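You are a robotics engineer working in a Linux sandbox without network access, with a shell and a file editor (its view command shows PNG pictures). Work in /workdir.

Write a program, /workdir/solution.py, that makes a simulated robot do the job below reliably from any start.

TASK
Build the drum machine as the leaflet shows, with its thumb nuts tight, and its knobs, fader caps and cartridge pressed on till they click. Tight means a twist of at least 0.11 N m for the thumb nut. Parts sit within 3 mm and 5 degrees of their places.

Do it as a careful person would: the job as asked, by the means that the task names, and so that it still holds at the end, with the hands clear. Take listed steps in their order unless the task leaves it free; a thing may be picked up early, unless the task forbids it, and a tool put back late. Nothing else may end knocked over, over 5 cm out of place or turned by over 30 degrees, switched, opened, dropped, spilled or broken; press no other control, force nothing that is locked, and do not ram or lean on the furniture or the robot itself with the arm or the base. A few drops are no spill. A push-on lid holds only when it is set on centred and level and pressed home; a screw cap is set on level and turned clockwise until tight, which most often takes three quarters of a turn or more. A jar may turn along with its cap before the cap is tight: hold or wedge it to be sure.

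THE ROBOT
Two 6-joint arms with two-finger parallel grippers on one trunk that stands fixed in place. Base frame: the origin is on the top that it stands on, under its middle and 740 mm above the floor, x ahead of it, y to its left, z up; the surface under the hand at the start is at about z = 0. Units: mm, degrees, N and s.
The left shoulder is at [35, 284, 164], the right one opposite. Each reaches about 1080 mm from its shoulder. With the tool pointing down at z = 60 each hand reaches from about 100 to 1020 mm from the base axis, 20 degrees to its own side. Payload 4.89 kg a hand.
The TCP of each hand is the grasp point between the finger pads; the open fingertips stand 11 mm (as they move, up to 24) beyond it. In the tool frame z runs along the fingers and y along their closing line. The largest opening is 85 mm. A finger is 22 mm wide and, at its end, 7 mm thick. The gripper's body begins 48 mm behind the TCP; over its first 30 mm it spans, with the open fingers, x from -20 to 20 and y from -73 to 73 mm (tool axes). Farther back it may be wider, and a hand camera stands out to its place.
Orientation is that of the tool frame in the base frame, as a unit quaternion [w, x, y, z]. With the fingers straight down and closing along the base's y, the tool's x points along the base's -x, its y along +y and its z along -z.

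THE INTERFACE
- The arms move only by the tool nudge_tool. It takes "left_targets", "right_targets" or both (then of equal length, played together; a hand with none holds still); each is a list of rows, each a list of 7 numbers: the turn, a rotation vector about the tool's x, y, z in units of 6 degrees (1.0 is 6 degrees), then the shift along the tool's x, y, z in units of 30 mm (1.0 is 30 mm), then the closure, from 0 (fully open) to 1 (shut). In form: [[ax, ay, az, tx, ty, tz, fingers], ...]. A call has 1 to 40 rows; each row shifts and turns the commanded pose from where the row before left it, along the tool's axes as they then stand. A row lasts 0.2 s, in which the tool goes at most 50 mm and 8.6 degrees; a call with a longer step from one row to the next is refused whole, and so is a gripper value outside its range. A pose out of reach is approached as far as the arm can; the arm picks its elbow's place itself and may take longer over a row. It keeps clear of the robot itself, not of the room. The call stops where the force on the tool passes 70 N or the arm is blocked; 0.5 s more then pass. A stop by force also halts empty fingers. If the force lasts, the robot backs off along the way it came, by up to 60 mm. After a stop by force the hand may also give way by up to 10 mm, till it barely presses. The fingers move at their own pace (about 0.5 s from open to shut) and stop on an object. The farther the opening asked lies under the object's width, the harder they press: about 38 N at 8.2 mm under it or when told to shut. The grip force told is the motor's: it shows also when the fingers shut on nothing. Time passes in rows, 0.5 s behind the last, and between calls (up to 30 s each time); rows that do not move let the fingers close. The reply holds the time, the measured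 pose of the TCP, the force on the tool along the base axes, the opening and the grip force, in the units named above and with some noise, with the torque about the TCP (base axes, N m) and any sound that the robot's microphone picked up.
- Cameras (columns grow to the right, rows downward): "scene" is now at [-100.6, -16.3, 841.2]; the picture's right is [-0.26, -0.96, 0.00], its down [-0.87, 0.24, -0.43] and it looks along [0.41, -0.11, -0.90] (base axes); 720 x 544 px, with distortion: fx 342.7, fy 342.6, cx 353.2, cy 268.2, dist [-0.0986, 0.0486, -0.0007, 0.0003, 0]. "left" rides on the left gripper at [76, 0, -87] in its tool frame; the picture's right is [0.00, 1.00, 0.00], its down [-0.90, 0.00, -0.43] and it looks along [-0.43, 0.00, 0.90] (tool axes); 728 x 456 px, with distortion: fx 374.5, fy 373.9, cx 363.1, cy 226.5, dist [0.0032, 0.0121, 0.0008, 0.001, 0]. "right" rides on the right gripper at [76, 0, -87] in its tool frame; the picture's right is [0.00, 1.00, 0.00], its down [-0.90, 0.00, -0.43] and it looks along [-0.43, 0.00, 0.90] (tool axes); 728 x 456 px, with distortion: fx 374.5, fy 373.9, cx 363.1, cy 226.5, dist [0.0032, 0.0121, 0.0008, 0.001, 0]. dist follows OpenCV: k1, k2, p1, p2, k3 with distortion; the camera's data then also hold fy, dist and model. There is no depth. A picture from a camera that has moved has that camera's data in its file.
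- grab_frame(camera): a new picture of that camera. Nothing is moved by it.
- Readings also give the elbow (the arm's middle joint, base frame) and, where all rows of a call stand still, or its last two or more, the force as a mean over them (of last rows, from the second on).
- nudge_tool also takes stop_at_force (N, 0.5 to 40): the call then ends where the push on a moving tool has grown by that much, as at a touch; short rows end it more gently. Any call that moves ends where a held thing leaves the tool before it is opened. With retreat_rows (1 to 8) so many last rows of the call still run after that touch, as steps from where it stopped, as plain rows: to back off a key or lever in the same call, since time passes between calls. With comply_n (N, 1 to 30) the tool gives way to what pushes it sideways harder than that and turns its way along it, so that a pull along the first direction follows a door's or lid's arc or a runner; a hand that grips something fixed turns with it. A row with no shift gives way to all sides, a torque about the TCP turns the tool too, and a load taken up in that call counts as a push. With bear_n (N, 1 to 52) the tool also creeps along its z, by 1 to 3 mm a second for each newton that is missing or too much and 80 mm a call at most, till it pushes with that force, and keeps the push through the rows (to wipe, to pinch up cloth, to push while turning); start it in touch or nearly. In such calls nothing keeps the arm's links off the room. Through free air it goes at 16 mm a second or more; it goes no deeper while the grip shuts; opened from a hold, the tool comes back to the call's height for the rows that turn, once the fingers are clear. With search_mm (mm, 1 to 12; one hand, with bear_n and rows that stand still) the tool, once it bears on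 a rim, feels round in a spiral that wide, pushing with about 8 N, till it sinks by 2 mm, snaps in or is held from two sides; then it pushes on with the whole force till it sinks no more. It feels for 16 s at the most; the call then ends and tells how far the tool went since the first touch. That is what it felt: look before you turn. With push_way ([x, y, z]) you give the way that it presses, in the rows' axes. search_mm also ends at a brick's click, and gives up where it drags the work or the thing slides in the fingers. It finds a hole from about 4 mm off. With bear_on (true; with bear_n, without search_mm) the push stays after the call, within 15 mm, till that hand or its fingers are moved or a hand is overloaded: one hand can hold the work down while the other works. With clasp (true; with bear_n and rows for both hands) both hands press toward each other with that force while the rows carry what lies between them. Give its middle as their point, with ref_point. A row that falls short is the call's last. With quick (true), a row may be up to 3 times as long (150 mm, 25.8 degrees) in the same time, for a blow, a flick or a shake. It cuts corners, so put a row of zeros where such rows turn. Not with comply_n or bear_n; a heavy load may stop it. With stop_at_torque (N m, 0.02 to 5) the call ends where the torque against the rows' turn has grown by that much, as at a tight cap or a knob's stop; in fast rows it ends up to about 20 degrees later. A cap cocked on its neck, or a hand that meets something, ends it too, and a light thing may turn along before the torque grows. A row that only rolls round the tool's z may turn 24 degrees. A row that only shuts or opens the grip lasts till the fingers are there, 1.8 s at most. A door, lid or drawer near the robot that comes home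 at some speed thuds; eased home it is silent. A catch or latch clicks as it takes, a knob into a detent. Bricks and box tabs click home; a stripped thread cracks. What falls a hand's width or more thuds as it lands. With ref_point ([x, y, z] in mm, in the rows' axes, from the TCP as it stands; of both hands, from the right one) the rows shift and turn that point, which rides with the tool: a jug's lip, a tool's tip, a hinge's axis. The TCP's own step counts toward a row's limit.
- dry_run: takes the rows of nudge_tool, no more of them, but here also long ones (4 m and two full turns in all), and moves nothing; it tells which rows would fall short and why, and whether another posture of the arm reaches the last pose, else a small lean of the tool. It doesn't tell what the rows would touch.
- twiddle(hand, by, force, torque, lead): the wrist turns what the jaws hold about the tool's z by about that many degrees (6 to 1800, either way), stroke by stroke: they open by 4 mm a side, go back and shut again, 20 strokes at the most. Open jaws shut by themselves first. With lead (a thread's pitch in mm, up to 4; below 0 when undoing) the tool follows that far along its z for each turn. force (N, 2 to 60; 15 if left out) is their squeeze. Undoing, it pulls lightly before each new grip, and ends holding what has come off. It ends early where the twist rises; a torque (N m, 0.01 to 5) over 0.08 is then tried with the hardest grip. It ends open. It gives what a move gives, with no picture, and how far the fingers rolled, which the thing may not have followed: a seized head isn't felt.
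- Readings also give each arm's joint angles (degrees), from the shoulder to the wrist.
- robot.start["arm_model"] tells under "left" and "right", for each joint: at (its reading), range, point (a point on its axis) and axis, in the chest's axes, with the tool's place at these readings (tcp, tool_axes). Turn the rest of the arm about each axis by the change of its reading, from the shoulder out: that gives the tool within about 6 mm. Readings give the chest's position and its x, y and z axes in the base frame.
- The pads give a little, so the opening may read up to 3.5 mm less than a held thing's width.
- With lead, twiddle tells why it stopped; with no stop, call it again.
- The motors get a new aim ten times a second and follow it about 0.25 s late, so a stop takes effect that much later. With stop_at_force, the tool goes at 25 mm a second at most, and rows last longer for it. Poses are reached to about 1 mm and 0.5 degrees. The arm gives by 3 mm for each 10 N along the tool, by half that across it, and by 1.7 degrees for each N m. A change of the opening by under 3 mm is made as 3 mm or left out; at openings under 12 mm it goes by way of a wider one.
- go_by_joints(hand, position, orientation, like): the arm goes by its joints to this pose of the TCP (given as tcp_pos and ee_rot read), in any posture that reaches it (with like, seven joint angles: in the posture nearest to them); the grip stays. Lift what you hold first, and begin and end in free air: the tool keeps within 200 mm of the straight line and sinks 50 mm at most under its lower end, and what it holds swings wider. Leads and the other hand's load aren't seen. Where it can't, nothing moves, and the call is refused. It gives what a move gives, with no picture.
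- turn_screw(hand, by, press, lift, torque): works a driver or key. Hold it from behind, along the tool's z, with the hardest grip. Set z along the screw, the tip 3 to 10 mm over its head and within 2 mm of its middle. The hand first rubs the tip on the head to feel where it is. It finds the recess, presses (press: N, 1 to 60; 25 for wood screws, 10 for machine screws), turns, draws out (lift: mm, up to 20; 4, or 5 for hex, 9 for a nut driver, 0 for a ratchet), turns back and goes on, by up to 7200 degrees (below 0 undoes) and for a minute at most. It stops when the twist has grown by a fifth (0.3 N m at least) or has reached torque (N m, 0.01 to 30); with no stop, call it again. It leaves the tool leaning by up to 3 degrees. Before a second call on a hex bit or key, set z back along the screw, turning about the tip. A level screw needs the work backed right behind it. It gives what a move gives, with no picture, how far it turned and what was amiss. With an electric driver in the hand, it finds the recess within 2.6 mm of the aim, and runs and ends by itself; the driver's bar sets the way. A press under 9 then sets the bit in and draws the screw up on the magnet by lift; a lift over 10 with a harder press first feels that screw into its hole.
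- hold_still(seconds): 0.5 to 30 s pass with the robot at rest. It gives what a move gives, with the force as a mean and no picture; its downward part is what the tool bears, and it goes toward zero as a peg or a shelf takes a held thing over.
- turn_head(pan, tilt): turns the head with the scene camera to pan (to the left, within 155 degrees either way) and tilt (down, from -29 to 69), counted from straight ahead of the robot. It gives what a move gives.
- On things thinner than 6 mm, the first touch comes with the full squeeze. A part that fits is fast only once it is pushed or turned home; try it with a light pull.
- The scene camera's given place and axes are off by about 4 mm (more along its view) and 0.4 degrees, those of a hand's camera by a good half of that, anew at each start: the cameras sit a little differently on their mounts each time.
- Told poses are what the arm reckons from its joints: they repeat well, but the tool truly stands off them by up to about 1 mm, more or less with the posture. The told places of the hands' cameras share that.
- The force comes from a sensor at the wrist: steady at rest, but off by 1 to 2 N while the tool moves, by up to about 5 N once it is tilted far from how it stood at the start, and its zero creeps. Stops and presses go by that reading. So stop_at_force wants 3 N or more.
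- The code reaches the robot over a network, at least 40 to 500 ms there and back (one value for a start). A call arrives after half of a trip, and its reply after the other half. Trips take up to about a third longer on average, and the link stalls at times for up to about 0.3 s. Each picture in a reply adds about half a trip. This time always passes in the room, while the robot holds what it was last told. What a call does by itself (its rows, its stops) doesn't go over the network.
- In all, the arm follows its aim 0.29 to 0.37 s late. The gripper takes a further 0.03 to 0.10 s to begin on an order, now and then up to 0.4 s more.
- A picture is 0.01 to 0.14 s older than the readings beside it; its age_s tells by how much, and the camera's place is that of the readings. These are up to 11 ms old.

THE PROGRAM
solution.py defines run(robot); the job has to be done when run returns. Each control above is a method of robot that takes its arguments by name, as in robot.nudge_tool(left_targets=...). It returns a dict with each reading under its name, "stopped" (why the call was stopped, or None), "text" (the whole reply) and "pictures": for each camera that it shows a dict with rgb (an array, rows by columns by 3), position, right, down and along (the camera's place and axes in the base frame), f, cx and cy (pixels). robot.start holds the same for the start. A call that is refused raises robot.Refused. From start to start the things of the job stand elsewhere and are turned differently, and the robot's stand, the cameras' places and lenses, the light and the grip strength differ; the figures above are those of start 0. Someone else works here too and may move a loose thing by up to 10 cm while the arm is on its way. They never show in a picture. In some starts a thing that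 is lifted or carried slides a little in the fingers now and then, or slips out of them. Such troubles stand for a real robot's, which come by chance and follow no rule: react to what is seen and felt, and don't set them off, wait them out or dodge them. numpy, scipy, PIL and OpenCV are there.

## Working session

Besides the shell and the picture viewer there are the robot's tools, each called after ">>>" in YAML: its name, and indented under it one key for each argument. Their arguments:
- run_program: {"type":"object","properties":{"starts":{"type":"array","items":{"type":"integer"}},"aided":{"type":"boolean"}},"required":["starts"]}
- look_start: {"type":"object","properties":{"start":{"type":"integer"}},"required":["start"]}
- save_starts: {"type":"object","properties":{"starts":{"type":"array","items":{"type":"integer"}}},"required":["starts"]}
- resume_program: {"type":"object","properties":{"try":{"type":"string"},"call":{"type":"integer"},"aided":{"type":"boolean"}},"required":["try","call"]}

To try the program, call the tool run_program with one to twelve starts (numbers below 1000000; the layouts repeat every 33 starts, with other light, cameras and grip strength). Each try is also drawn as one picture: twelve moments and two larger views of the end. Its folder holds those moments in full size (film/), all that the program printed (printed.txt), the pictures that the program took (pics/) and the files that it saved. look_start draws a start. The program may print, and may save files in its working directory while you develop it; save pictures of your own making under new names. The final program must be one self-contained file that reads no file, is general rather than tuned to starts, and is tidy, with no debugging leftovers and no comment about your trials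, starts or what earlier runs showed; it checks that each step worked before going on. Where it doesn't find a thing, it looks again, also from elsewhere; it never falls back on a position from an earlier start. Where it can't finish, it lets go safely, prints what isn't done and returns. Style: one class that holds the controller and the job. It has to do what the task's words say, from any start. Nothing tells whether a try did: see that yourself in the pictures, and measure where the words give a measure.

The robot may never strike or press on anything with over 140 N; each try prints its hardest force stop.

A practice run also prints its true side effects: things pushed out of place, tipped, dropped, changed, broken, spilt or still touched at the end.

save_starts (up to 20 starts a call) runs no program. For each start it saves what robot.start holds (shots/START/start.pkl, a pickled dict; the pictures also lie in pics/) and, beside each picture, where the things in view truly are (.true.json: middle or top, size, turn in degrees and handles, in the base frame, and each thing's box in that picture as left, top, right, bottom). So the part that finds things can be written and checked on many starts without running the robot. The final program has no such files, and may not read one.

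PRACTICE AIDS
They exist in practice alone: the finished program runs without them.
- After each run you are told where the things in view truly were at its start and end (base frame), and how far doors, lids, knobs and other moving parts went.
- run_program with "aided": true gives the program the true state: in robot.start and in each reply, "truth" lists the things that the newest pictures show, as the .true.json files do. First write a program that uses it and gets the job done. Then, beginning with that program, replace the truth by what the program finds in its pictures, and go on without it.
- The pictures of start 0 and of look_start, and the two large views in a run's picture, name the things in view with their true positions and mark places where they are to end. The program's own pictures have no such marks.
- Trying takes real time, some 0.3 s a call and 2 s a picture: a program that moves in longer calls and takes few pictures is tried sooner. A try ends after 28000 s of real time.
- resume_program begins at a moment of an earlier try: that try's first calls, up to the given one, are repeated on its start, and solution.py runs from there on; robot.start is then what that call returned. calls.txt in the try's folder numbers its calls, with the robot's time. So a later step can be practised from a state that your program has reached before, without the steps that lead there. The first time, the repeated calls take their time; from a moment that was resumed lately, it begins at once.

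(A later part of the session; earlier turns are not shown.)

View /workdir/view/a.png

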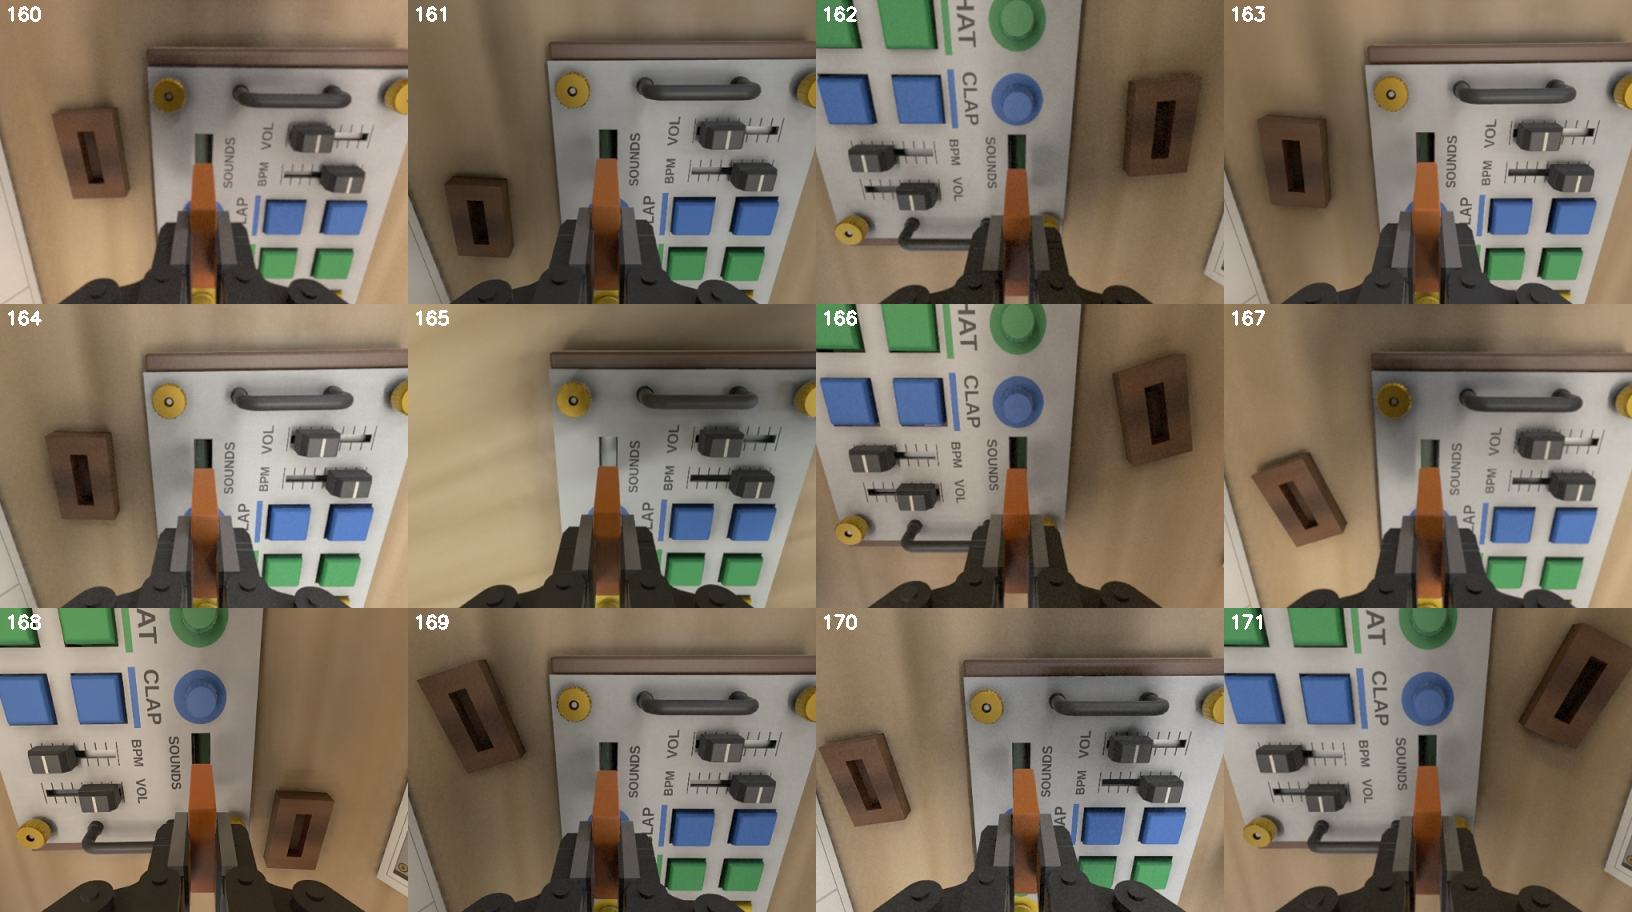

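```bash
cd /workdir && cat build.sh && ./build.sh && wc -l solution.py && python -c "import ast;t=ast.parse(open('solution.py').read());print([n.name for n in t.body if isinstance(n,ast.ClassDef)])" && grep -n "open(\|pickle\|imwrite\|truth\|debug" solution.py; awk 'length>120' solution.py | head; md5sum solution.py
```

```text
#!/bin/bash
# build.sh                      -> final
# build.sh dev [run:state|-] [until] [script.py]
cd /workdir
cat src/[a-g]_*.py > solution.py
if [ "$1" = dev ]; then
  cat src/x_debug.py >> solution.py
  echo "VERBOSE=${V:-0};CUT=${CUT:-70};UNTIL=${3:-99}" >> solution.py
  if [ -n "$2" ] && [ "$2" != - ]; then
    f=$(ls runs/${2%%:*}/state_${2##*:}.b64); echo "STATE='$(cat $f)'" >> solution.py
    python3 -c "import pickle,zlib,base64;print('resume','$f',pickle.loads(zlib.decompress(base64.b64decode(open('$f').read())))['n'])"
  else echo "STATE=None" >> solution.py; fi
  [ -n "$4" ] && cat $4 >> solution.py
fi
python3 -m py_compile solution.py
1951 solution.py
['DrumMachineBuilder']
5d890e4c4d9905b8edd1086ebb01a4c0  solution.py
```

>>> run_program:
  starts: [172,173,174,175,176,177,178,179,180,181,182,183]

```text
start 172: the program ran to its end; ended at 1767 s after 566 calls; force stops 0; side effects: none; picture: runs/051_start172/film.png
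truly, at the start (base frame, mm): drum machine case middle [325.0, -243.0, 25.0], turned -93.0 degrees; red pad middle [470.0, 163.0, 15.0], turned -109.0 degrees; red pad middle [52.0, 132.0, 15.0], turned -137.0 degrees; yellow pad middle [201.0, 154.0, 15.0], turned 156.0 degrees; yellow pad middle [177.0, 259.0, 15.0], turned -141.0 degrees; green pad middle [77.0, -124.0, 15.0], turned 155.0 degrees; green pad middle [142.0, -117.0, 15.0], turned 38.0 degrees; blue pad middle [265.0, 91.0, 15.0], turned 15.0 degrees; blue pad middle [474.0, -110.0, 15.0], turned -8.0 degrees; top panel middle [421.0, -595.0, 18.0], turned -68.0 degrees; thumb nut middle [136.0, -219.0, 8.0], turned -54.0 degrees; thumb nut middle [321.0, 159.0, 8.0], turned 177.0 degrees; thumb nut middle [492.0, 23.0, 8.0], turned 33.0 degrees; thumb nut middle [334.0, 47.0, 8.0], turned -51.0 degrees; red knob middle [557.0, 70.0, 9.0], turned -98.0 degrees; yellow knob middle [429.0, 76.0, 9.0], turned 113.0 degrees
truly, at the end (base frame, mm): drum machine case middle [323.0, -241.0, 25.0], turned -93.0 degrees; red pad middle [317.0, -149.0, 29.0], turned -93.0 degrees; red pad middle [273.0, -147.0, 29.0], turned -93.0 degrees; yellow pad middle [315.0, -193.0, 29.0], turned 177.0 degrees; yellow pad middle [271.0, -191.0, 29.0], turned 177.0 degrees; green pad middle [268.0, -235.0, 29.0], turned 87.0 degrees; green pad middle [312.0, -236.0, 29.0], turned -3.0 degrees; blue pad middle [266.0, -279.0, 29.0], turned -2.0 degrees; blue pad middle [310.0, -281.0, 29.0], turned -3.0 degrees; top panel middle [322.0, -241.0, 52.0], turned -93.0 degrees; thumb nut middle [259.0, -108.0, 44.0], turned -79.0 degrees; thumb nut middle [399.0, -115.0, 44.0], turned 109.0 degrees; thumb nut middle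 [387.0, -374.0, 44.0], turned -33.0 degrees; thumb nut middle [247.0, -368.0, 44.0], turned -114.0 degrees; red knob middle [377.0, -152.0, 47.0], turned -130.0 degrees; yellow knob middle [375.0, -196.0, 47.0], turned 81.0 degrees
The drum machine is built.

start 173: the program ran to its end; ended at 1567 s after 533 calls; force stops 0; side effects: none; picture: runs/051_start173/film.png
truly, at the start (base frame, mm): drum machine case middle [313.0, -200.0, 25.0], turned -90.0 degrees; red pad middle [307.0, 5.0, 15.0], turned 66.0 degrees; red pad middle [133.0, 107.0, 15.0], turned 60.0 degrees; yellow pad middle [435.0, 111.0, 15.0], turned 10.0 degrees; yellow pad middle [433.0, 0.0, 15.0], turned 141.0 degrees; green pad middle [503.0, 125.0, 15.0], turned 81.0 degrees; green pad middle [174.0, -173.0, 15.0], turned -97.0 degrees; blue pad middle [257.0, 118.0, 15.0], turned 90.0 degrees; blue pad middle [261.0, 230.0, 15.0], turned -113.0 degrees; top panel middle [300.0, -554.0, 18.0], turned 155.0 degrees; thumb nut middle [261.0, 166.0, 8.0], turned -164.0 degrees; thumb nut middle [237.0, 5.0, 8.0], turned -150.0 degrees; thumb nut middle [449.0, -86.0, 8.0], turned 107.0 degrees; thumb nut middle [534.0, 70.0, 8.0], turned 130.0 degrees; red knob middle [163.0, -9.0, 9.0], turned 40.0 degrees; yellow knob middle [429.0, -204.0, 9.0], turned 174.0 degrees
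truly, at the end (base frame, mm): drum machine case middle [311.0, -200.0, 25.0], turned -90.0 degrees; red pad middle [256.0, -108.0, 29.0], turned 90.0 degrees; red pad middle [301.0, -108.0, 29.0], turned 0.0 degrees; yellow pad middle [300.0, -152.0, 29.0], turned 0.0 degrees; yellow pad middle [256.0, -152.0, 29.0], turned -180.0 degrees; green pad middle [300.0, -197.0, 29.0], turned 90.0 degrees; green pad middle [257.0, -196.0, 29.0], turned -90.0 degrees; blue pad middle [301.0, -241.0, 29.0], turned 0.0 degrees; blue pad middle [256.0, -240.0, 29.0], turned 180.0 degrees; top panel middle [312.0, -200.0, 52.0], turned -90.0 degrees; thumb nut middle [382.0, -70.0, 44.0], turned 135.0 degrees; thumb nut middle [381.0, -330.0, 44.0], turned 171.0 degrees; thumb nut middle [241.0, -330.0, 44.0], turned 54.0 degrees; thumb nut middle [242.0, -70.0, 44.0], turned 66.0 degrees; red knob middle [361.0, -108.0, 47.0], turned 47.0 degrees; yellow knob middle [361.0, -152.0, 47.0], turned 165.0 degrees
The drum machine is built.

start 174: the program ran to its end; ended at 1605 s after 529 calls; force stops 0; side effects: none; picture: runs/051_start174/film.png
truly, at the start (base frame, mm): drum machine case middle [324.0, -215.0, 25.0], turned -91.0 degrees; red pad middle [261.0, 26.0, 15.0], turned 135.0 degrees; red pad middle [73.0, -101.0, 15.0], turned -83.0 degrees; yellow pad middle [99.0, 51.0, 15.0], turned 109.0 degrees; yellow pad middle [360.0, 193.0, 15.0], turned -153.0 degrees; green pad middle [461.0, 158.0, 15.0], turned -96.0 degrees; green pad middle [127.0, -87.0, 15.0], turned 87.0 degrees; blue pad middle [218.0, 212.0, 15.0], turned -79.0 degrees; blue pad middle [531.0, 219.0, 15.0], turned -33.0 degrees; top panel middle [302.0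, -562.0, 18.0], turned -150.0 degrees; thumb nut middle [355.0, 74.0, 8.0], turned 122.0 degrees; thumb nut middle [526.0, 35.0, 8.0], turned 144.0 degrees; thumb nut middle [476.0, -6.0, 8.0], turned -159.0 degrees; thumb nut middle [427.0, 102.0, 8.0], turned 13.0 degrees; red knob middle [131.0, 131.0, 9.0], turned 39.0 degrees; yellow knob middle [568.0, 37.0, 9.0], turned 90.0 degrees
truly, at the end (base frame, mm): drum machine case middle [323.0, -213.0, 25.0], turned -91.0 degrees; red pad middle [313.0, -121.0, 29.0], turned 90.0 degrees; red pad middle [270.0, -120.0, 29.0], turned -91.0 degrees; yellow pad middle [269.0, -165.0, 29.0], turned 89.0 degrees; yellow pad middle [313.0, -165.0, 29.0], turned 179.0 degrees; green pad middle [313.0, -209.0, 29.0], turned -90.0 degrees; green pad middle [268.0, -208.0, 29.0], turned 90.0 degrees; blue pad middle [268.0, -252.0, 29.0], turned -91.0 degrees; blue pad middle [312.0, -253.0, 29.0], turned -91.0 degrees; top panel middle [324.0, -212.0, 52.0], turned -91.0 degrees; thumb nut middle [255.0, -82.0, 44.0], turned 61.0 degrees; thumb nut middle [392.0, -344.0, 44.0], turned 88.0 degrees; thumb nut middle [252.0, -342.0, 44.0], turned 143.0 degrees; thumb nut middle [395.0, -84.0, 44.0], turned -32.0 degrees; red knob middle [374.0, -121.0, 47.0], turned 51.0 degrees; yellow knob middle [374.0, -165.0, 47.0], turned 61.0 degrees
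The drum machine is built.

start 175: the program ran to its end; ended at 1856 s after 541 calls; force stops 0; side effects: none; picture: runs/051_start175/film.png
truly, at the start (base frame, mm): drum machine case middle [263.0, -150.0, 25.0], turned -90.0 degrees; red pad middle [457.0, 193.0, 15.0], turned 42.0 degrees; red pad middle [101.0, 161.0, 15.0], turned -55.0 degrees; yellow pad middle [70.0, -203.0, 15.0], turned 117.0 degrees; yellow pad middle [144.0, 65.0, 15.0], turned -84.0 degrees; green pad middle [281.0, 97.0, 15.0], turned -103.0 degrees; green pad middle [136.0, 301.0, 15.0], turned 136.0 degrees; blue pad middle [537.0, 146.0, 15.0], turned 1.0 degrees; blue pad middle [441.0, -29.0, 15.0], turned 178.0 degrees; top panel middle [277.0, -515.0, 18.0], turned 77.0 degrees; thumb nut middle [216.0, 112.0, 8.0], turned -9.0 degrees; thumb nut middle [381.0, -22.0, 8.0], turned -48.0 degrees; thumb nut middle [346.0, 97.0, 8.0], turned -75.0 degrees; thumb nut middle [100.0, -24.0, 8.0], turned -42.0 degrees; red knob middle [385.0, -75.0, 9.0], turned -74.0 degrees; yellow knob middle [424.0, -115.0, 9.0], turned -15.0 degrees
truly, at the end (base frame, mm): drum machine case middle [262.0, -149.0, 25.0], turned -90.0 degrees; red pad middle [206.0, -57.0, 29.0], turned 0.0 degrees; red pad middle [250.0, -57.0, 29.0], turned -90.0 degrees; yellow pad middle [207.0, -101.0, 29.0], turned 90.0 degrees; yellow pad middle [251.0, -101.0, 29.0], turned -89.0 degrees; green pad middle [251.0, -145.0, 29.0], turned -90.0 degrees; green pad middle [207.0, -146.0, 29.0], turned 91.0 degrees; blue pad middle [207.0, -189.0, 29.0], turned -90.0 degrees; blue pad middle [251.0, -190.0, 29.0], turned -179.0 degrees; top panel middle [262.0, -150.0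, 52.0], turned -90.0 degrees; thumb nut middle [192.0, -280.0, 44.0], turned -58.0 degrees; thumb nut middle [191.0, -20.0, 44.0], turned -90.0 degrees; thumb nut middle [331.0, -19.0, 44.0], turned -120.0 degrees; thumb nut middle [332.0, -279.0, 44.0], turned -61.0 degrees; red knob middle [311.0, -57.0, 47.0], turned -83.0 degrees; yellow knob middle [311.0, -101.0, 47.0], turned -24.0 degrees
The drum machine is built.

start 176: the program ran to its end; ended at 1596 s after 525 calls; force stops 0; side effects: none; picture: runs/051_start176/film.png
truly, at the start (base frame, mm): drum machine case middle [313.0, -300.0, 25.0], turned -90.0 degrees; red pad middle [475.0, -11.0, 15.0], turned -153.0 degrees; red pad middle [292.0, 18.0, 15.0], turned -97.0 degrees; yellow pad middle [411.0, -46.0, 15.0], turned -2.0 degrees; yellow pad middle [137.0, 133.0, 15.0], turned -5.0 degrees; green pad middle [82.0, -209.0, 15.0], turned 44.0 degrees; green pad middle [141.0, -255.0, 15.0], turned -22.0 degrees; blue pad middle [103.0, 35.0, 15.0], turned 51.0 degrees; blue pad middle [397.0, 119.0, 15.0], turned 156.0 degrees; thumb nut middle [447.0, -297.0, 8.0], turned 68.0 degrees; thumb nut middle [348.0, -32.0, 8.0], turned 111.0 degrees; thumb nut middle [568.0, 32.0, 8.0], turned -62.0 degrees; red knob middle [270.0, -72.0, 9.0], turned 69.0 degrees; yellow knob middle [444.0, -240.0, 9.0], turned 37.0 degrees; green knob middle [326.0, -90.0, 9.0], turned 22.0 degrees; blue knob middle [262.0, 114.0, 9.0], turned 23.0 degrees
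truly, at the end (base frame, mm): drum machine case middle [311.0, -299.0, 25.0], turned -91.0 degrees; red pad middle [301.0, -207.0, 29.0], turned 179.0 degrees; red pad middle [257.0, -207.0, 29.0], turned -91.0 degrees; yellow pad middle [257.0, -250.0, 29.0], turned -1.0 degrees; yellow pad middle [301.0, -251.0, 29.0], turned -91.0 degrees; green pad middle [256.0, -294.0, 29.0], turned 89.0 degrees; green pad middle [301.0, -295.0, 29.0], turned -1.0 degrees; blue pad middle [256.0, -338.0, 29.0], turned 89.0 degrees; blue pad middle [300.0, -338.0, 29.0], turned 89.0 degrees; top panel middle [312.0, -298.0, 52.0], turned -91.0 degrees; thumb nut middle [242.0, -168.0, 44.0], turned -95.0 degrees; thumb nut middle [380.0, -430.0, 44.0], turned 4.0 degrees; thumb nut middle [240.0, -428.0, 44.0], turned 50.0 degrees; thumb nut middle [382.0, -170.0, 44.0], turned -109.0 degrees; red knob middle [362.0, -208.0, 47.0], turned 62.0 degrees; yellow knob middle [362.0, -252.0, 47.0], turned 25.0 degrees
The drum machine is built.

start 177: the program ran to its end; ended at 1817 s after 515 calls; force stops 0; side effects: none; picture: runs/051_start177/film.png
truly, at the start (base frame, mm): drum machine case middle [313.0, -421.0, 25.0], turned -93.0 degrees; red pad middle [447.0, -193.0, 15.0], turned 129.0 degrees; red pad middle [320.0, -162.0, 15.0], turned 69.0 degrees; yellow pad middle [182.0, -244.0, 15.0], turned 114.0 degrees; yellow pad middle [84.0, -57.0, 15.0], turned -170.0 degrees; green pad middle [383.0, -107.0, 15.0], turned 15.0 degrees; green pad middle [470.0, -64.0, 15.0], turned -50.0 degrees; blue pad middle [313.0, 6.0, 15.0], turned -148.0 degrees; blue pad middle [117.0, -121.0, 15.0], turned -165.0 degrees; top panel middle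 [189.0, -784.0, 18.0], turned -155.0 degrees; thumb nut middle [406.0, 4.0, 8.0], turned -113.0 degrees; thumb nut middle [297.0, -45.0, 8.0], turned -134.0 degrees; thumb nut middle [473.0, -273.0, 8.0], turned 100.0 degrees; thumb nut middle [579.0, -111.0, 8.0], turned 126.0 degrees; red knob middle [23.0, -98.0, 9.0], turned -22.0 degrees; yellow knob middle [253.0, -82.0, 9.0], turned -36.0 degrees
truly, at the end (base frame, mm): drum machine case middle [309.0, -419.0, 25.0], turned -94.0 degrees; red pad middle [304.0, -327.0, 29.0], turned 86.0 degrees; red pad middle [260.0, -325.0, 29.0], turned 86.0 degrees; yellow pad middle [257.0, -368.0, 29.0], turned 86.0 degrees; yellow pad middle [301.0, -371.0, 29.0], turned 176.0 degrees; green pad middle [298.0, -415.0, 29.0], turned -4.0 degrees; green pad middle [254.0, -412.0, 29.0], turned -94.0 degrees; blue pad middle [252.0, -456.0, 29.0], turned 86.0 degrees; blue pad middle [296.0, -459.0, 29.0], turned 176.0 degrees; top panel middle [310.0, -420.0, 52.0], turned -94.0 degrees; thumb nut middle [387.0, -294.0, 44.0], turned -180.0 degrees; thumb nut middle [231.0, -545.0, 44.0], turned 87.0 degrees; thumb nut middle [371.0, -554.0, 44.0], turned 11.0 degrees; thumb nut middle [247.0, -285.0, 44.0], turned 59.0 degrees; yellow knob middle [362.0, -375.0, 47.0], turned -90.0 degrees; green knob middle [359.0, -419.0, 47.0], turned 170.0 degrees
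The drum machine is built.

start 178: the program ran to its end; ended at 2067 s after 630 calls; force stops 0; side effects: none; picture: runs/051_start178/film.png
truly, at the start (base frame, mm): drum machine case middle [306.0, -269.0, 25.0], turned -92.0 degrees; red pad middle [366.0, -61.0, 15.0], turned -8.0 degrees; red pad middle [173.0, 164.0, 15.0], turned 90.0 degrees; yellow pad middle [455.0, -49.0, 15.0], turned 13.0 degrees; yellow pad middle [399.0, 111.0, 15.0], turned -101.0 degrees; green pad middle [146.0, -95.0, 15.0], turned -136.0 degrees; green pad middle [449.0, -258.0, 15.0], turned 135.0 degrees; blue pad middle [487.0, -133.0, 15.0], turned -110.0 degrees; blue pad middle [539.0, 45.0, 15.0], turned 143.0 degrees; top panel middle [110.0, -708.0, 18.0], turned -90.0 degrees; thumb nut middle [121.0, -173.0, 8.0], turned 169.0 degrees; thumb nut middle [107.0, -34.0, 8.0], turned -130.0 degrees; thumb nut middle [156.0, -8.0, 8.0], turned 166.0 degrees; thumb nut middle [214.0, -19.0, 8.0], turned -19.0 degrees; red knob middle [603.0, -26.0, 9.0], turned 77.0 degrees; yellow knob middle [284.0, -69.0, 9.0], turned -176.0 degrees
truly, at the end (base frame, mm): drum machine case middle [304.0, -268.0, 25.0], turned -92.0 degrees; red pad middle [295.0, -176.0, 29.0], turned -2.0 degrees; red pad middle [251.0, -174.0, 29.0], turned 88.0 degrees; yellow pad middle [294.0, -220.0, 29.0], turned -1.0 degrees; yellow pad middle [250.0, -219.0, 29.0], turned -91.0 degrees; green pad middle [293.0, -264.0, 29.0], turned 179.0 degrees; green pad middle [248.0, -262.0, 29.0], turned 88.0 degrees; blue pad middle [247.0, -306.0, 29.0], turned -92.0 degrees; blue pad middle [292.0, -307.0, 29.0], turned 88.0 degrees; top panel middle [303.0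, -268.0, 52.0], turned -91.0 degrees; thumb nut middle [370.0, -400.0, 44.0], turned 146.0 degrees; thumb nut middle [237.0, -136.0, 44.0], turned -153.0 degrees; thumb nut middle [230.0, -396.0, 44.0], turned 131.0 degrees; thumb nut middle [377.0, -140.0, 44.0], turned -83.0 degrees; red knob middle [356.0, -177.0, 47.0], turned 45.0 degrees; yellow knob middle [355.0, -221.0, 47.0], turned 172.0 degrees
The drum machine is built.

start 179: the program ran to its end; ended at 1600 s after 548 calls; force stops 0; side effects: none; picture: runs/051_start179/film.png
truly, at the start (base frame, mm): drum machine case middle [305.0, -236.0, 25.0], turned -99.0 degrees; red pad middle [148.0, 203.0, 15.0], turned -48.0 degrees; red pad middle [132.0, 135.0, 15.0], turned 56.0 degrees; yellow pad middle [343.0, 184.0, 15.0], turned 98.0 degrees; yellow pad middle [293.0, 11.0, 15.0], turned 18.0 degrees; green pad middle [464.0, -90.0, 15.0], turned -117.0 degrees; green pad middle [53.0, -140.0, 15.0], turned 14.0 degrees; blue pad middle [198.0, 82.0, 15.0], turned -23.0 degrees; blue pad middle [559.0, 127.0, 15.0], turned 75.0 degrees; top panel middle [377.0, -619.0, 18.0], turned 162.0 degrees; thumb nut middle [462.0, -27.0, 8.0], turned 131.0 degrees; thumb nut middle [447.0, 55.0, 8.0], turned -33.0 degrees; thumb nut middle [562.0, 60.0, 8.0], turned -125.0 degrees; thumb nut middle [373.0, -23.0, 8.0], turned -143.0 degrees; red knob middle [209.0, -22.0, 9.0], turned -87.0 degrees; yellow knob middle [475.0, 154.0, 9.0], turned -21.0 degrees
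truly, at the end (base frame, mm): drum machine case middle [303.0, -235.0, 25.0], turned -100.0 degrees; red pad middle [308.0, -143.0, 29.0], turned -100.0 degrees; red pad middle [265.0, -134.0, 29.0], turned -10.0 degrees; yellow pad middle [257.0, -178.0, 29.0], turned 80.0 degrees; yellow pad middle [301.0, -186.0, 29.0], turned -10.0 degrees; green pad middle [249.0, -221.0, 29.0], turned -100.0 degrees; green pad middle [293.0, -229.0, 29.0], turned -11.0 degrees; blue pad middle [286.0, -272.0, 29.0], turned -100.0 degrees; blue pad middle [242.0, -264.0, 29.0], turned -10.0 degrees; top panel middle [304.0, -234.0, 52.0], turned -100.0 degrees; thumb nut middle [212.0, -351.0, 44.0], turned 70.0 degrees; thumb nut middle [394.0, -119.0, 44.0], turned -87.0 degrees; thumb nut middle [256.0, -94.0, 44.0], turned 163.0 degrees; thumb nut middle [350.0, -375.0, 44.0], turned 165.0 degrees; red knob middle [368.0, -153.0, 47.0], turned -87.0 degrees; yellow knob middle [361.0, -196.0, 47.0], turned -61.0 degrees
The drum machine is built.

start 180: the program ran to its end; ended at 1736 s after 510 calls; force stops 0; side effects: none; picture: runs/051_start180/film.png
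truly, at the start (base frame, mm): drum machine case middle [319.0, -270.0, 25.0], turned -92.0 degrees; red pad middle [159.0, -77.0, 15.0], turned -130.0 degrees; red pad middle [89.0, 99.0, 15.0], turned 123.0 degrees; yellow pad middle [182.0, -207.0, 15.0], turned 33.0 degrees; yellow pad middle [303.0, 74.0, 15.0], turned -99.0 degrees; green pad middle [337.0, 180.0, 15.0], turned -137.0 degrees; green pad middle [402.0, 116.0, 15.0], turned 95.0 degrees; blue pad middle [404.0, -9.0, 15.0], turned -104.0 degrees; blue pad middle [146.0, 170.0, 15.0], turned 79.0 degrees; top panel middle [208.0, -643.0, 18.0], turned -143.0 degrees; thumb nut middle [502.0, -39.0, 8.0], turned 67.0 degrees; thumb nut middle [280.0, -24.0, 8.0], turned -103.0 degrees; thumb nut middle [480.0, -126.0, 8.0], turned 84.0 degrees; thumb nut middle [198.0, 80.0, 8.0], turned -56.0 degrees; red knob middle [168.0, 8.0, 9.0], turned -26.0 degrees; yellow knob middle [193.0, 128.0, 9.0], turned -179.0 degrees
truly, at the end (base frame, mm): drum machine case middle [318.0, -268.0, 25.0], turned -92.0 degrees; red pad middle [266.0, -174.0, 29.0], turned 178.0 degrees; red pad middle [310.0, -176.0, 29.0], turned 88.0 degrees; yellow pad middle [265.0, -218.0, 29.0], turned -2.0 degrees; yellow pad middle [309.0, -220.0, 29.0], turned -93.0 degrees; green pad middle [263.0, -262.0, 29.0], turned 178.0 degrees; green pad middle [307.0, -264.0, 29.0], turned 88.0 degrees; blue pad middle [305.0, -308.0, 29.0], turned -92.0 degrees; blue pad middle [261.0, -306.0, 29.0], turned 88.0 degrees; top panel middle [318.0, -267.0, 52.0], turned -92.0 degrees; thumb nut middle [243.0, -395.0, 44.0], turned 5.0 degrees; thumb nut middle [383.0, -401.0, 44.0], turned -151.0 degrees; thumb nut middle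 [253.0, -136.0, 44.0], turned 35.0 degrees; thumb nut middle [393.0, -141.0, 44.0], turned -117.0 degrees; red knob middle [371.0, -178.0, 47.0], turned -18.0 degrees; yellow knob middle [370.0, -222.0, 47.0], turned 164.0 degrees
The drum machine is built.

start 181: the program ran to its end; ended at 1611 s after 511 calls; force stops 0; side effects: none; picture: runs/051_start181/film.png
truly, at the start (base frame, mm): drum machine case middle [269.0, -122.0, 25.0], turned -86.0 degrees; red pad middle [468.0, 176.0, 15.0], turned 124.0 degrees; red pad middle [398.0, 120.0, 15.0], turned 68.0 degrees; yellow pad middle [-1.0, 131.0, 15.0], turned -75.0 degrees; yellow pad middle [95.0, 56.0, 15.0], turned -109.0 degrees; green pad middle [370.0, 186.0, 15.0], turned 81.0 degrees; green pad middle [117.0, -248.0, 15.0], turned 145.0 degrees; blue pad middle [334.0, 103.0, 15.0], turned 15.0 degrees; blue pad middle [119.0, -148.0, 15.0], turned -173.0 degrees; top panel middle [301.0, -478.0, 18.0], turned -100.0 degrees; thumb nut middle [418.0, -70.0, 8.0], turned 123.0 degrees; thumb nut middle [396.0, 47.0, 8.0], turned -32.0 degrees; thumb nut middle [220.0, 97.0, 8.0], turned 109.0 degrees; thumb nut middle [546.0, 180.0, 8.0], turned -131.0 degrees; red knob middle [376.0, 260.0, 9.0], turned -59.0 degrees; yellow knob middle [121.0, 229.0, 9.0], turned 164.0 degrees
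truly, at the end (base frame, mm): drum machine case middle [262.0, -119.0, 25.0], turned -87.0 degrees; red pad middle [245.0, -28.0, 29.0], turned 93.0 degrees; red pad middle [201.0, -31.0, 29.0], turned 93.0 degrees; yellow pad middle [204.0, -74.0, 29.0], turned -87.0 degrees; yellow pad middle [248.0, -72.0, 29.0], turned -177.0 degrees; green pad middle [207.0, -118.0, 29.0], turned 3.0 degrees; green pad middle [251.0, -115.0, 29.0], turned -177.0 degrees; blue pad middle [210.0, -162.0, 29.0], turned 3.0 degrees; blue pad middle [254.0, -159.0, 29.0], turned -176.0 degrees; top panel middle [261.0, -118.0, 52.0], turned -87.0 degrees; thumb nut middle [324.0, 15.0, 44.0], turned 100.0 degrees; thumb nut middle [184.0, 7.0, 44.0], turned -93.0 degrees; thumb nut middle [200.0, -253.0, 44.0], turned 50.0 degrees; thumb nut middle [340.0, -244.0, 44.0], turned 148.0 degrees; red knob middle [306.0, -24.0, 47.0], turned -105.0 degrees; yellow knob middle [309.0, -68.0, 47.0], turned 138.0 degrees
The drum machine is built.

start 182: the program ran to its end; ended at 1622 s after 511 calls; force stops 0; side effects: none; picture: runs/051_start182/film.png
truly, at the start (base frame, mm): drum machine case middle [313.0, -100.0, 25.0], turned -90.0 degrees; red pad middle [133.0, -32.0, 15.0], turned -35.0 degrees; red pad middle [336.0, 334.0, 15.0], turned -131.0 degrees; yellow pad middle [364.0, 122.0, 15.0], turned -148.0 degrees; yellow pad middle [193.0, 310.0, 15.0], turned 132.0 degrees; green pad middle [129.0, 129.0, 15.0], turned 61.0 degrees; green pad middle [367.0, 198.0, 15.0], turned 64.0 degrees; blue pad middle [163.0, 49.0, 15.0], turned -85.0 degrees; blue pad middle [473.0, 144.0, 15.0], turned -140.0 degrees; top panel middle [352.0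, -436.0, 18.0], turned -15.0 degrees; thumb nut middle [277.0, 254.0, 8.0], turned 3.0 degrees; thumb nut middle [80.0, 35.0, 8.0], turned 129.0 degrees; thumb nut middle [295.0, 95.0, 8.0], turned 22.0 degrees; red knob middle [501.0, 63.0, 9.0], turned -63.0 degrees; yellow knob middle [422.0, 189.0, 9.0], turned 0.0 degrees; green knob middle [451.0, 271.0, 9.0], turned -117.0 degrees
truly, at the end (base frame, mm): drum machine case middle [310.0, -100.0, 25.0], turned -90.0 degrees; red pad middle [299.0, -8.0, 29.0], turned -90.0 degrees; red pad middle [256.0, -8.0, 29.0], turned 0.0 degrees; yellow pad middle [256.0, -53.0, 29.0], turned -180.0 degrees; yellow pad middle [299.0, -52.0, 29.0], turned 90.0 degrees; green pad middle [300.0, -96.0, 29.0], turned 0.0 degrees; green pad middle [256.0, -97.0, 29.0], turned 0.0 degrees; blue pad middle [256.0, -140.0, 29.0], turned -90.0 degrees; blue pad middle [300.0, -140.0, 29.0], turned -180.0 degrees; top panel middle [310.0, -100.0, 52.0], turned -90.0 degrees; thumb nut middle [240.0, -230.0, 44.0], turned -78.0 degrees; thumb nut middle [380.0, -230.0, 44.0], turned 21.0 degrees; thumb nut middle [380.0, 30.0, 44.0], turned -21.0 degrees; thumb nut middle [240.0, 30.0, 44.0], turned 86.0 degrees; red knob middle [360.0, -8.0, 47.0], turned -53.0 degrees; yellow knob middle [360.0, -52.0, 47.0], turned -10.0 degrees
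The drum machine is built.

start 183: the program ran to its end; ended at 2071 s after 623 calls; force stops 0; side effects: none; picture: runs/051_start183/film.png
truly, at the start (base frame, mm): drum machine case middle [333.0, -294.0, 25.0], turned -90.0 degrees; red pad middle [131.0, 67.0, 15.0], turned 13.0 degrees; red pad middle [420.0, -35.0, 15.0], turned 164.0 degrees; yellow pad middle [197.0, -212.0, 15.0], turned 51.0 degrees; yellow pad middle [471.0, -235.0, 15.0], turned -15.0 degrees; green pad middle [472.0, 30.0, 15.0], turned -21.0 degrees; green pad middle [117.0, -117.0, 15.0], turned -37.0 degrees; blue pad middle [195.0, -98.0, 15.0], turned -100.0 degrees; blue pad middle [321.0, -67.0, 15.0], turned -94.0 degrees; top panel middle [261.0, -665.0, 18.0], turned -166.0 degrees; thumb nut middle [342.0, 20.0, 8.0], turned 165.0 degrees; thumb nut middle [416.0, 40.0, 8.0], turned -79.0 degrees; thumb nut middle [253.0, 0.0, 8.0], turned 3.0 degrees; red knob middle [384.0, 141.0, 9.0], turned 160.0 degrees; yellow knob middle [463.0, -135.0, 9.0], turned -64.0 degrees; green knob middle [159.0, -52.0, 9.0], turned 6.0 degrees
truly, at the end (base frame, mm): drum machine case middle [328.0, -294.0, 25.0], turned -90.0 degrees; red pad middle [273.0, -201.0, 29.0], turned 0.0 degrees; red pad middle [317.0, -202.0, 29.0], turned 180.0 degrees; yellow pad middle [273.0, -246.0, 29.0], turned 90.0 degrees; yellow pad middle [317.0, -246.0, 29.0], turned 0.0 degrees; green pad middle [273.0, -289.0, 29.0], turned -90.0 degrees; green pad middle [316.0, -290.0, 29.0], turned 0.0 degrees; blue pad middle [316.0, -334.0, 29.0], turned -90.0 degrees; blue pad middle [273.0, -334.0, 29.0], turned -90.0 degrees; top panel middle [327.0, -294.0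, 52.0], turned -91.0 degrees; thumb nut middle [397.0, -424.0, 44.0], turned 141.0 degrees; thumb nut middle [257.0, -423.0, 44.0], turned 102.0 degrees; thumb nut middle [258.0, -163.0, 44.0], turned -69.0 degrees; thumb nut middle [398.0, -164.0, 44.0], turned -63.0 degrees; red knob middle [378.0, -202.0, 47.0], turned 130.0 degrees; yellow knob middle [378.0, -246.0, 47.0], turned -71.0 degrees
The drum machine is built.
```

```bash
cd /workdir && cat ends.py && python ends.py 051 && ls runs/051_start178 && head -c 1500 runs/051_start178/calls.txt && for d in runs/051_start*; do echo $d $(ls $d/pics/*.png | wc -l) $(wc -l < $d/calls.txt); done
```

```text
import sys,glob,cv2,numpy as np
ds=sorted(glob.glob(f'runs/{sys.argv[1]}_*'),key=lambda f:int(f.split('start')[1]))
ims=[]
for d in ds:
    f=sorted(glob.glob(d+'/pics/*.png'),key=lambda f:int(f.split('/')[-1].split('_')[0]))[-1]
    im=cv2.imread(f);im=(255*(im/255.)**.7).astype(np.uint8)[:380,110:620];im=cv2.resize(im,None,fx=.8,fy=.8,interpolation=cv2.INTER_AREA);cv2.putText(im,d.split('start')[1],(5,20),0,.6,(255,255,255),2);ims.append(im)
ims+=[ims[0]*0]*(-len(ims)%4)
cv2.imwrite('view/a.png',np.vstack([np.hstack(ims[i:i+4]) for i in range(0,len(ims),4)]))
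calls.txt
film
film.png
pics
printed.txt
solution.py
1 2.3 s nudge_tool
2 4.5 s nudge_tool
3 7.9 s nudge_tool
4 10.5 s nudge_tool
5 10.9 s grab_frame
6 15.4 s nudge_tool
7 15.8 s grab_frame
8 25.4 s nudge_tool
9 27.0 s nudge_tool
10 27.4 s grab_frame
11 34.9 s nudge_tool
12 38.3 s nudge_tool
13 38.7 s grab_frame
14 45.6 s nudge_tool
15 46.0 s grab_frame
16 51.3 s nudge_tool
17 51.7 s grab_frame
18 55.8 s nudge_tool
19 56.2 s grab_frame
20 60.3 s nudge_tool
21 60.7 s grab_frame
22 64.9 s nudge_tool
23 65.3 s grab_frame
24 71.2 s nudge_tool
25 76.4 s nudge_tool
26 76.7 s grab_frame
27 80.8 s nudge_tool
28 81.2 s grab_frame
29 85.4 s nudge_tool
30 85.8 s grab_frame
31 89.8 s nudge_tool
32 90.2 s grab_frame
33 99.9 s nudge_tool
34 101.3 s nudge_tool
35 104.4 s nudge_tool
36 105.9 s nudge_tool
37 106.4 s grab_frame
38 108.3 s nudge_tool
39 112.5 s nudge_tool
40 114.2 s nudge_tool
41 116.6 s nudge_tool
42 118.8 s nudge_tool
43 119.2 s grab_frame
44 121.0 s nudge_tool
45 124.3 s nudge_tool
46 126.7 s nudge_tool
47 128.3 s nudge_tool
48 129.9 s nudge_tool
49 131.9 s nudge_tool
50 133.7 s nudge_tool
51 136.0 s nudge_tool
52 138.3 s nudge_tool
53 140.4 s nudge_tool
54 146.6 s nudge_tool
55 147.0 s grab_frame
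56 148.9 s nudge_tool
57 153.2 s nudge_tool
58 154.9 s nudge_tool
59 157.2 s nudge_tool
60 160.5 s nudge_tool
61 160.9 s grab_frame
62 162.6 s nudge_tool
63 166.0 s nudge_tool
64 167.5 s nudge_tool
65 169.0 s nudge_tool
66 170.5 s nudge_tool
67 172.8 s nudge_tool
68 174.2 s nudge_tool
69 175.9 s nudge_tool
70 177.9 s nudge_tool
71 17runs/051_start172 68 566
runs/051_start173 74 533
runs/051_start174 66 529
runs/051_start175 78 541
runs/051_start176 70 525
runs/051_start177 65 515
runs/051_start178 81 630
runs/051_start179 66 548
runs/051_start180 67 510
runs/051_start181 67 511
runs/051_start182 68 511
runs/051_start183 91 623
```

View /workdir/view/a.png

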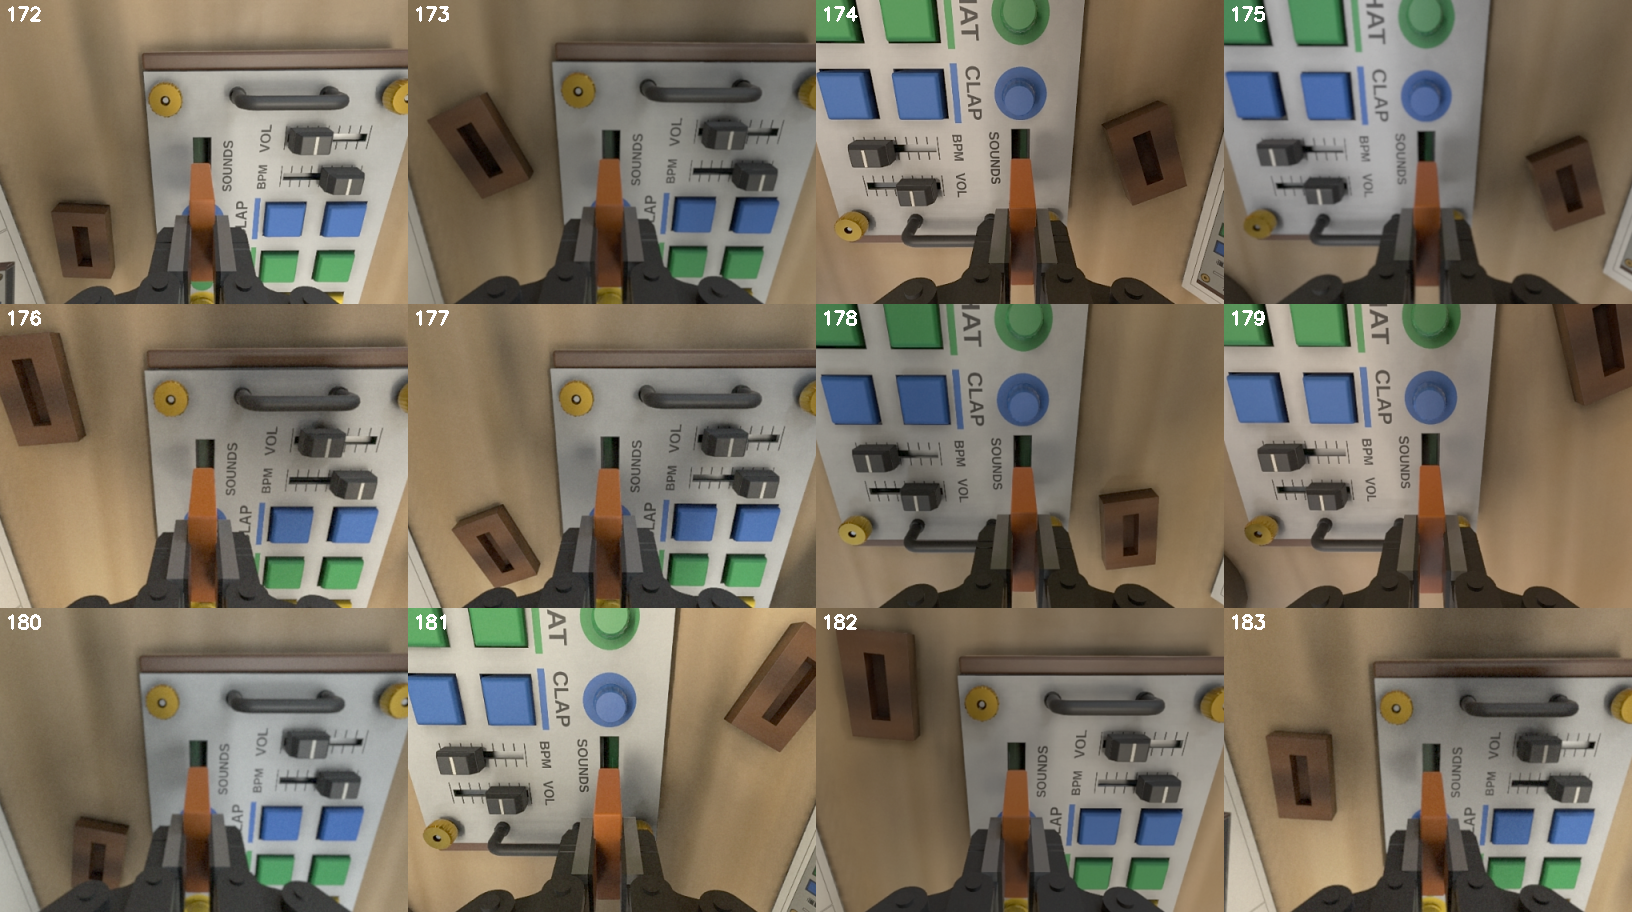

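```bash
cd /workdir && ls runs/051_start178/film && python - <<'E'
import glob,cv2
for f in sorted(glob.glob('runs/051_start178/film/*')): print(f,cv2.imread(f).shape if f.endswith('png') else '')
print(cv2.imread('runs/051_start178/film.png').shape)
E
for s in 172 173 175 178 179 183 182; do echo "== $s"; ls runs/051_start$s/pics/*.png | xargs -n1 basename | sed 's/.png//' | sort -n | tr '\n' ' '; echo; awk '{print $4}' runs/051_start$s/calls.txt | sort | uniq -c | tr '\n' ' '; echo; done; grep -v "nudge_tool$\|grab_frame$" runs/051_start178/calls.txt | head -40
```

```text
00_0s.png
01_51s.png
02_119s.png
03_176s.png
04_252s.png
05_386s.png
06_534s.png
07_979s.png
08_1186s.png
09_1446s.png
10_1788s.png
11_2067s.png
runs/051_start178/film/00_0s.png (400, 640, 3)
runs/051_start178/film/01_51s.png (400, 640, 3)
runs/051_start178/film/02_119s.png (400, 640, 3)
runs/051_start178/film/03_176s.png (400, 640, 3)
runs/051_start178/film/04_252s.png (400, 640, 3)
runs/051_start178/film/05_386s.png (400, 640, 3)
runs/051_start178/film/06_534s.png (400, 640, 3)
runs/051_start178/film/07_979s.png (400, 640, 3)
runs/051_start178/film/08_1186s.png (400, 640, 3)
runs/051_start178/film/09_1446s.png (400, 640, 3)
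runs/051_start178/film/10_1788s.png (400, 640, 3)
runs/051_start178/film/11_2067s.png (400, 640, 3)
(1000, 1280, 3)
== 172
000_left 000_right 000_scene 006_right 009_right 013_right 017_left 020_left 023_left 025_left 028_left 030_left 034_right 037_right 039_right 042_right 047_right 055_right 073_left 080_left 098_left 105_left 119_right 126_right 143_right 150_right 165_right 172_right 184_right 191_right 206_left 213_left 233_right 235_right 247_right 249_right 252_right 254_right 256_right 262_right 267_right 269_right 275_right 298_left 305_left 329_left 335_left 355_left 361_left 384_left 390_left 404_left 410_left 427_left 434_left 446_left 453_left 471_right 485_left 493_left 508_left 519_left 531_left 537_left 552_left 558_left 581_left 607_left 
     65 grab_frame     489 nudge_tool      12 twiddle 
== 173
000_left 000_right 000_scene 006_right 009_right 013_right 017_left 020_left 022_left 025_left 027_left 030_left 034_right 036_right 039_right 041_right 044_right 052_right 069_right 076_right 093_right 100_right 119_right 126_right 138_right 145_right 161_right 168_right 184_right 191_right 208_right 215_right 230_right 233_right 244_right 247_right 249_right 251_right 253_right 261_right 265_right 267_right 275_right 296_left 304_left 328_left 335_left 357_left 363_left 381_left 387_left 405_left 411_left 427_left 434_left 449_left 456_right 459_left 463_left 465_left 468_left 474_left 489_left 501_left 507_left 522_left 537_right 540_left 542_left 544_left 546_left 552_left 568_left 575_left 
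     71 grab_frame     450 nudge_tool      12 twiddle 
== 175
000_left 000_right 000_scene 006_right 009_right 013_right 017_left 020_left 023_left 025_left 028_left 030_left 035_right 037_right 040_right 042_right 046_right 054_right 068_right 076_right 093_right 100_right 118_left 125_left 138_left 144_left 161_right 170_right 185_right 192_right 204_right 213_left 216_left 218_left 220_left 223_left 230_left 246_left 248_left 260_left 262_left 265_left 269_left 271_left 277_left 281_left 284_left 290_left 311_left 317_left 341_left 347_left 369_left 376_left 393_left 399_left 412_left 418_left 436_left 442_left 458_left 465_left 481_left 496_right 499_left 501_left 503_left 516_right 519_left 521_left 523_left 525_left 533_left 548_left 559_left 565_left 582_left 588_left 
     75 grab_frame     454 nudge_tool      12 twiddle 
== 178
000_left 000_right 000_scene 006_right 009_right 013_right 017_left 020_left 023_left 025_left 028_left 030_left 035_right 037_right 040_right 042_right 049_right 057_right 072_right 079_right 096_right 103_right 116_right 124_right 126_right 133_right 151_right 158_right 178_left 187_right 190_left 192_left 195_left 197_left 205_left 220_left 228_left 243_left 249_left 263_right 265_right 267_right 279_right 281_right 283_right 285_right 288_right 294_right 298_right 300_right 307_right 329_left 335_left 358_left 364_left 384_left 390_left 410_left 416_left 433_left 439_left 456_left 462_left 477_left 483_left 499_left 510_left 516_left 534_right 548_left 554_left 572_right 580_right 603_right 627_right 659_right 663_left 665_left 667_left 669_left 675_left 
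     78 grab_frame     540 nudge_tool      12 twiddle 
== 179
000_left 000_right 000_scene 006_right 009_right 013_right 017_left 020_left 022_left 025_left 027_left 030_left 035_right 037_right 040_right 042_right 048_right 056_right 074_right 081_right 099_right 106_right 122_right 129_right 145_right 151_right 167_right 174_right 186_right 193_right 209_left 216_left 235_right 239_right 250_right 253_right 256_right 259_right 262_right 272_right 276_right 278_right 285_right 311_left 319_left 340_left 347_left 369_left 375_left 397_left 403_left 416_left 422_left 439_left 445_left 461_left 468_left 483_left 494_left 501_left 513_left 525_left 531_left 547_left 553_left 582_left 
     63 grab_frame     474 nudge_tool      11 twiddle 
== 183
000_left 000_right 000_scene 006_right 009_right 013_right 017_left 020_left 023_left 025_left 028_left 030_left 036_right 038_right 041_right 043_right 046_right 054_right 071_right 079_right 096_right 103_right 118_left 125_left 141_left 148_left 166_left 173_left 187_left 193_left 205_left 212_left 229_right 231_right 242_right 244_right 246_right 248_right 251_right 258_right 260_right 267_right 271_right 273_right 280_right 303_left 309_left 334_right 342_right 345_left 354_right 357_left 359_left 361_left 373_right 376_left 378_left 380_left 391_right 394_left 396_left 398_left 415_right 418_left 420_left 422_left 437_right 440_left 442_left 444_left 447_right 454_right 474_right 476_right 482_right 502_right 508_right 526_right 532_right 549_right 555_right 571_right 577_right 590_right 603_left 610_left 628_right 641_right 647_right 663_right 669_right 
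     88 grab_frame     523 nudge_tool      12 twiddle 
== 182
000_left 000_right 000_scene 006_right 009_right 013_right 017_left 020_left 023_left 025_left 028_left 030_left 036_right 038_right 041_right 043_right 046_right 054_right 071_right 079_right 098_right 105_right 118_right 125_right 141_right 148_right 166_right 174_right 176_right 184_right 202_right 209_right 224_right 230_right 246_right 249_right 257_right 259_right 262_right 264_right 266_right 270_right 274_right 277_right 283_right 307_right 314_right 336_right 343_right 363_right 377_right 383_right 400_right 406_right 421_right 427_right 440_right 447_right 466_left 472_left 484_left 496_left 502_left 517_left 528_left 535_left 550_left 556_left 
     65 grab_frame     434 nudge_tool      12 twiddle 
273 709.2 s twiddle
274 770.8 s twiddle
275 805.4 s twiddle
298 918.0 s twiddle
299 978.9 s twiddle
300 1013.6 s twiddle
324 1125.5 s twiddle
325 1186.3 s twiddle
326 1210.5 s twiddle
348 1313.1 s twiddle
349 1372.9 s twiddle
350 1416.7 s twiddle
```

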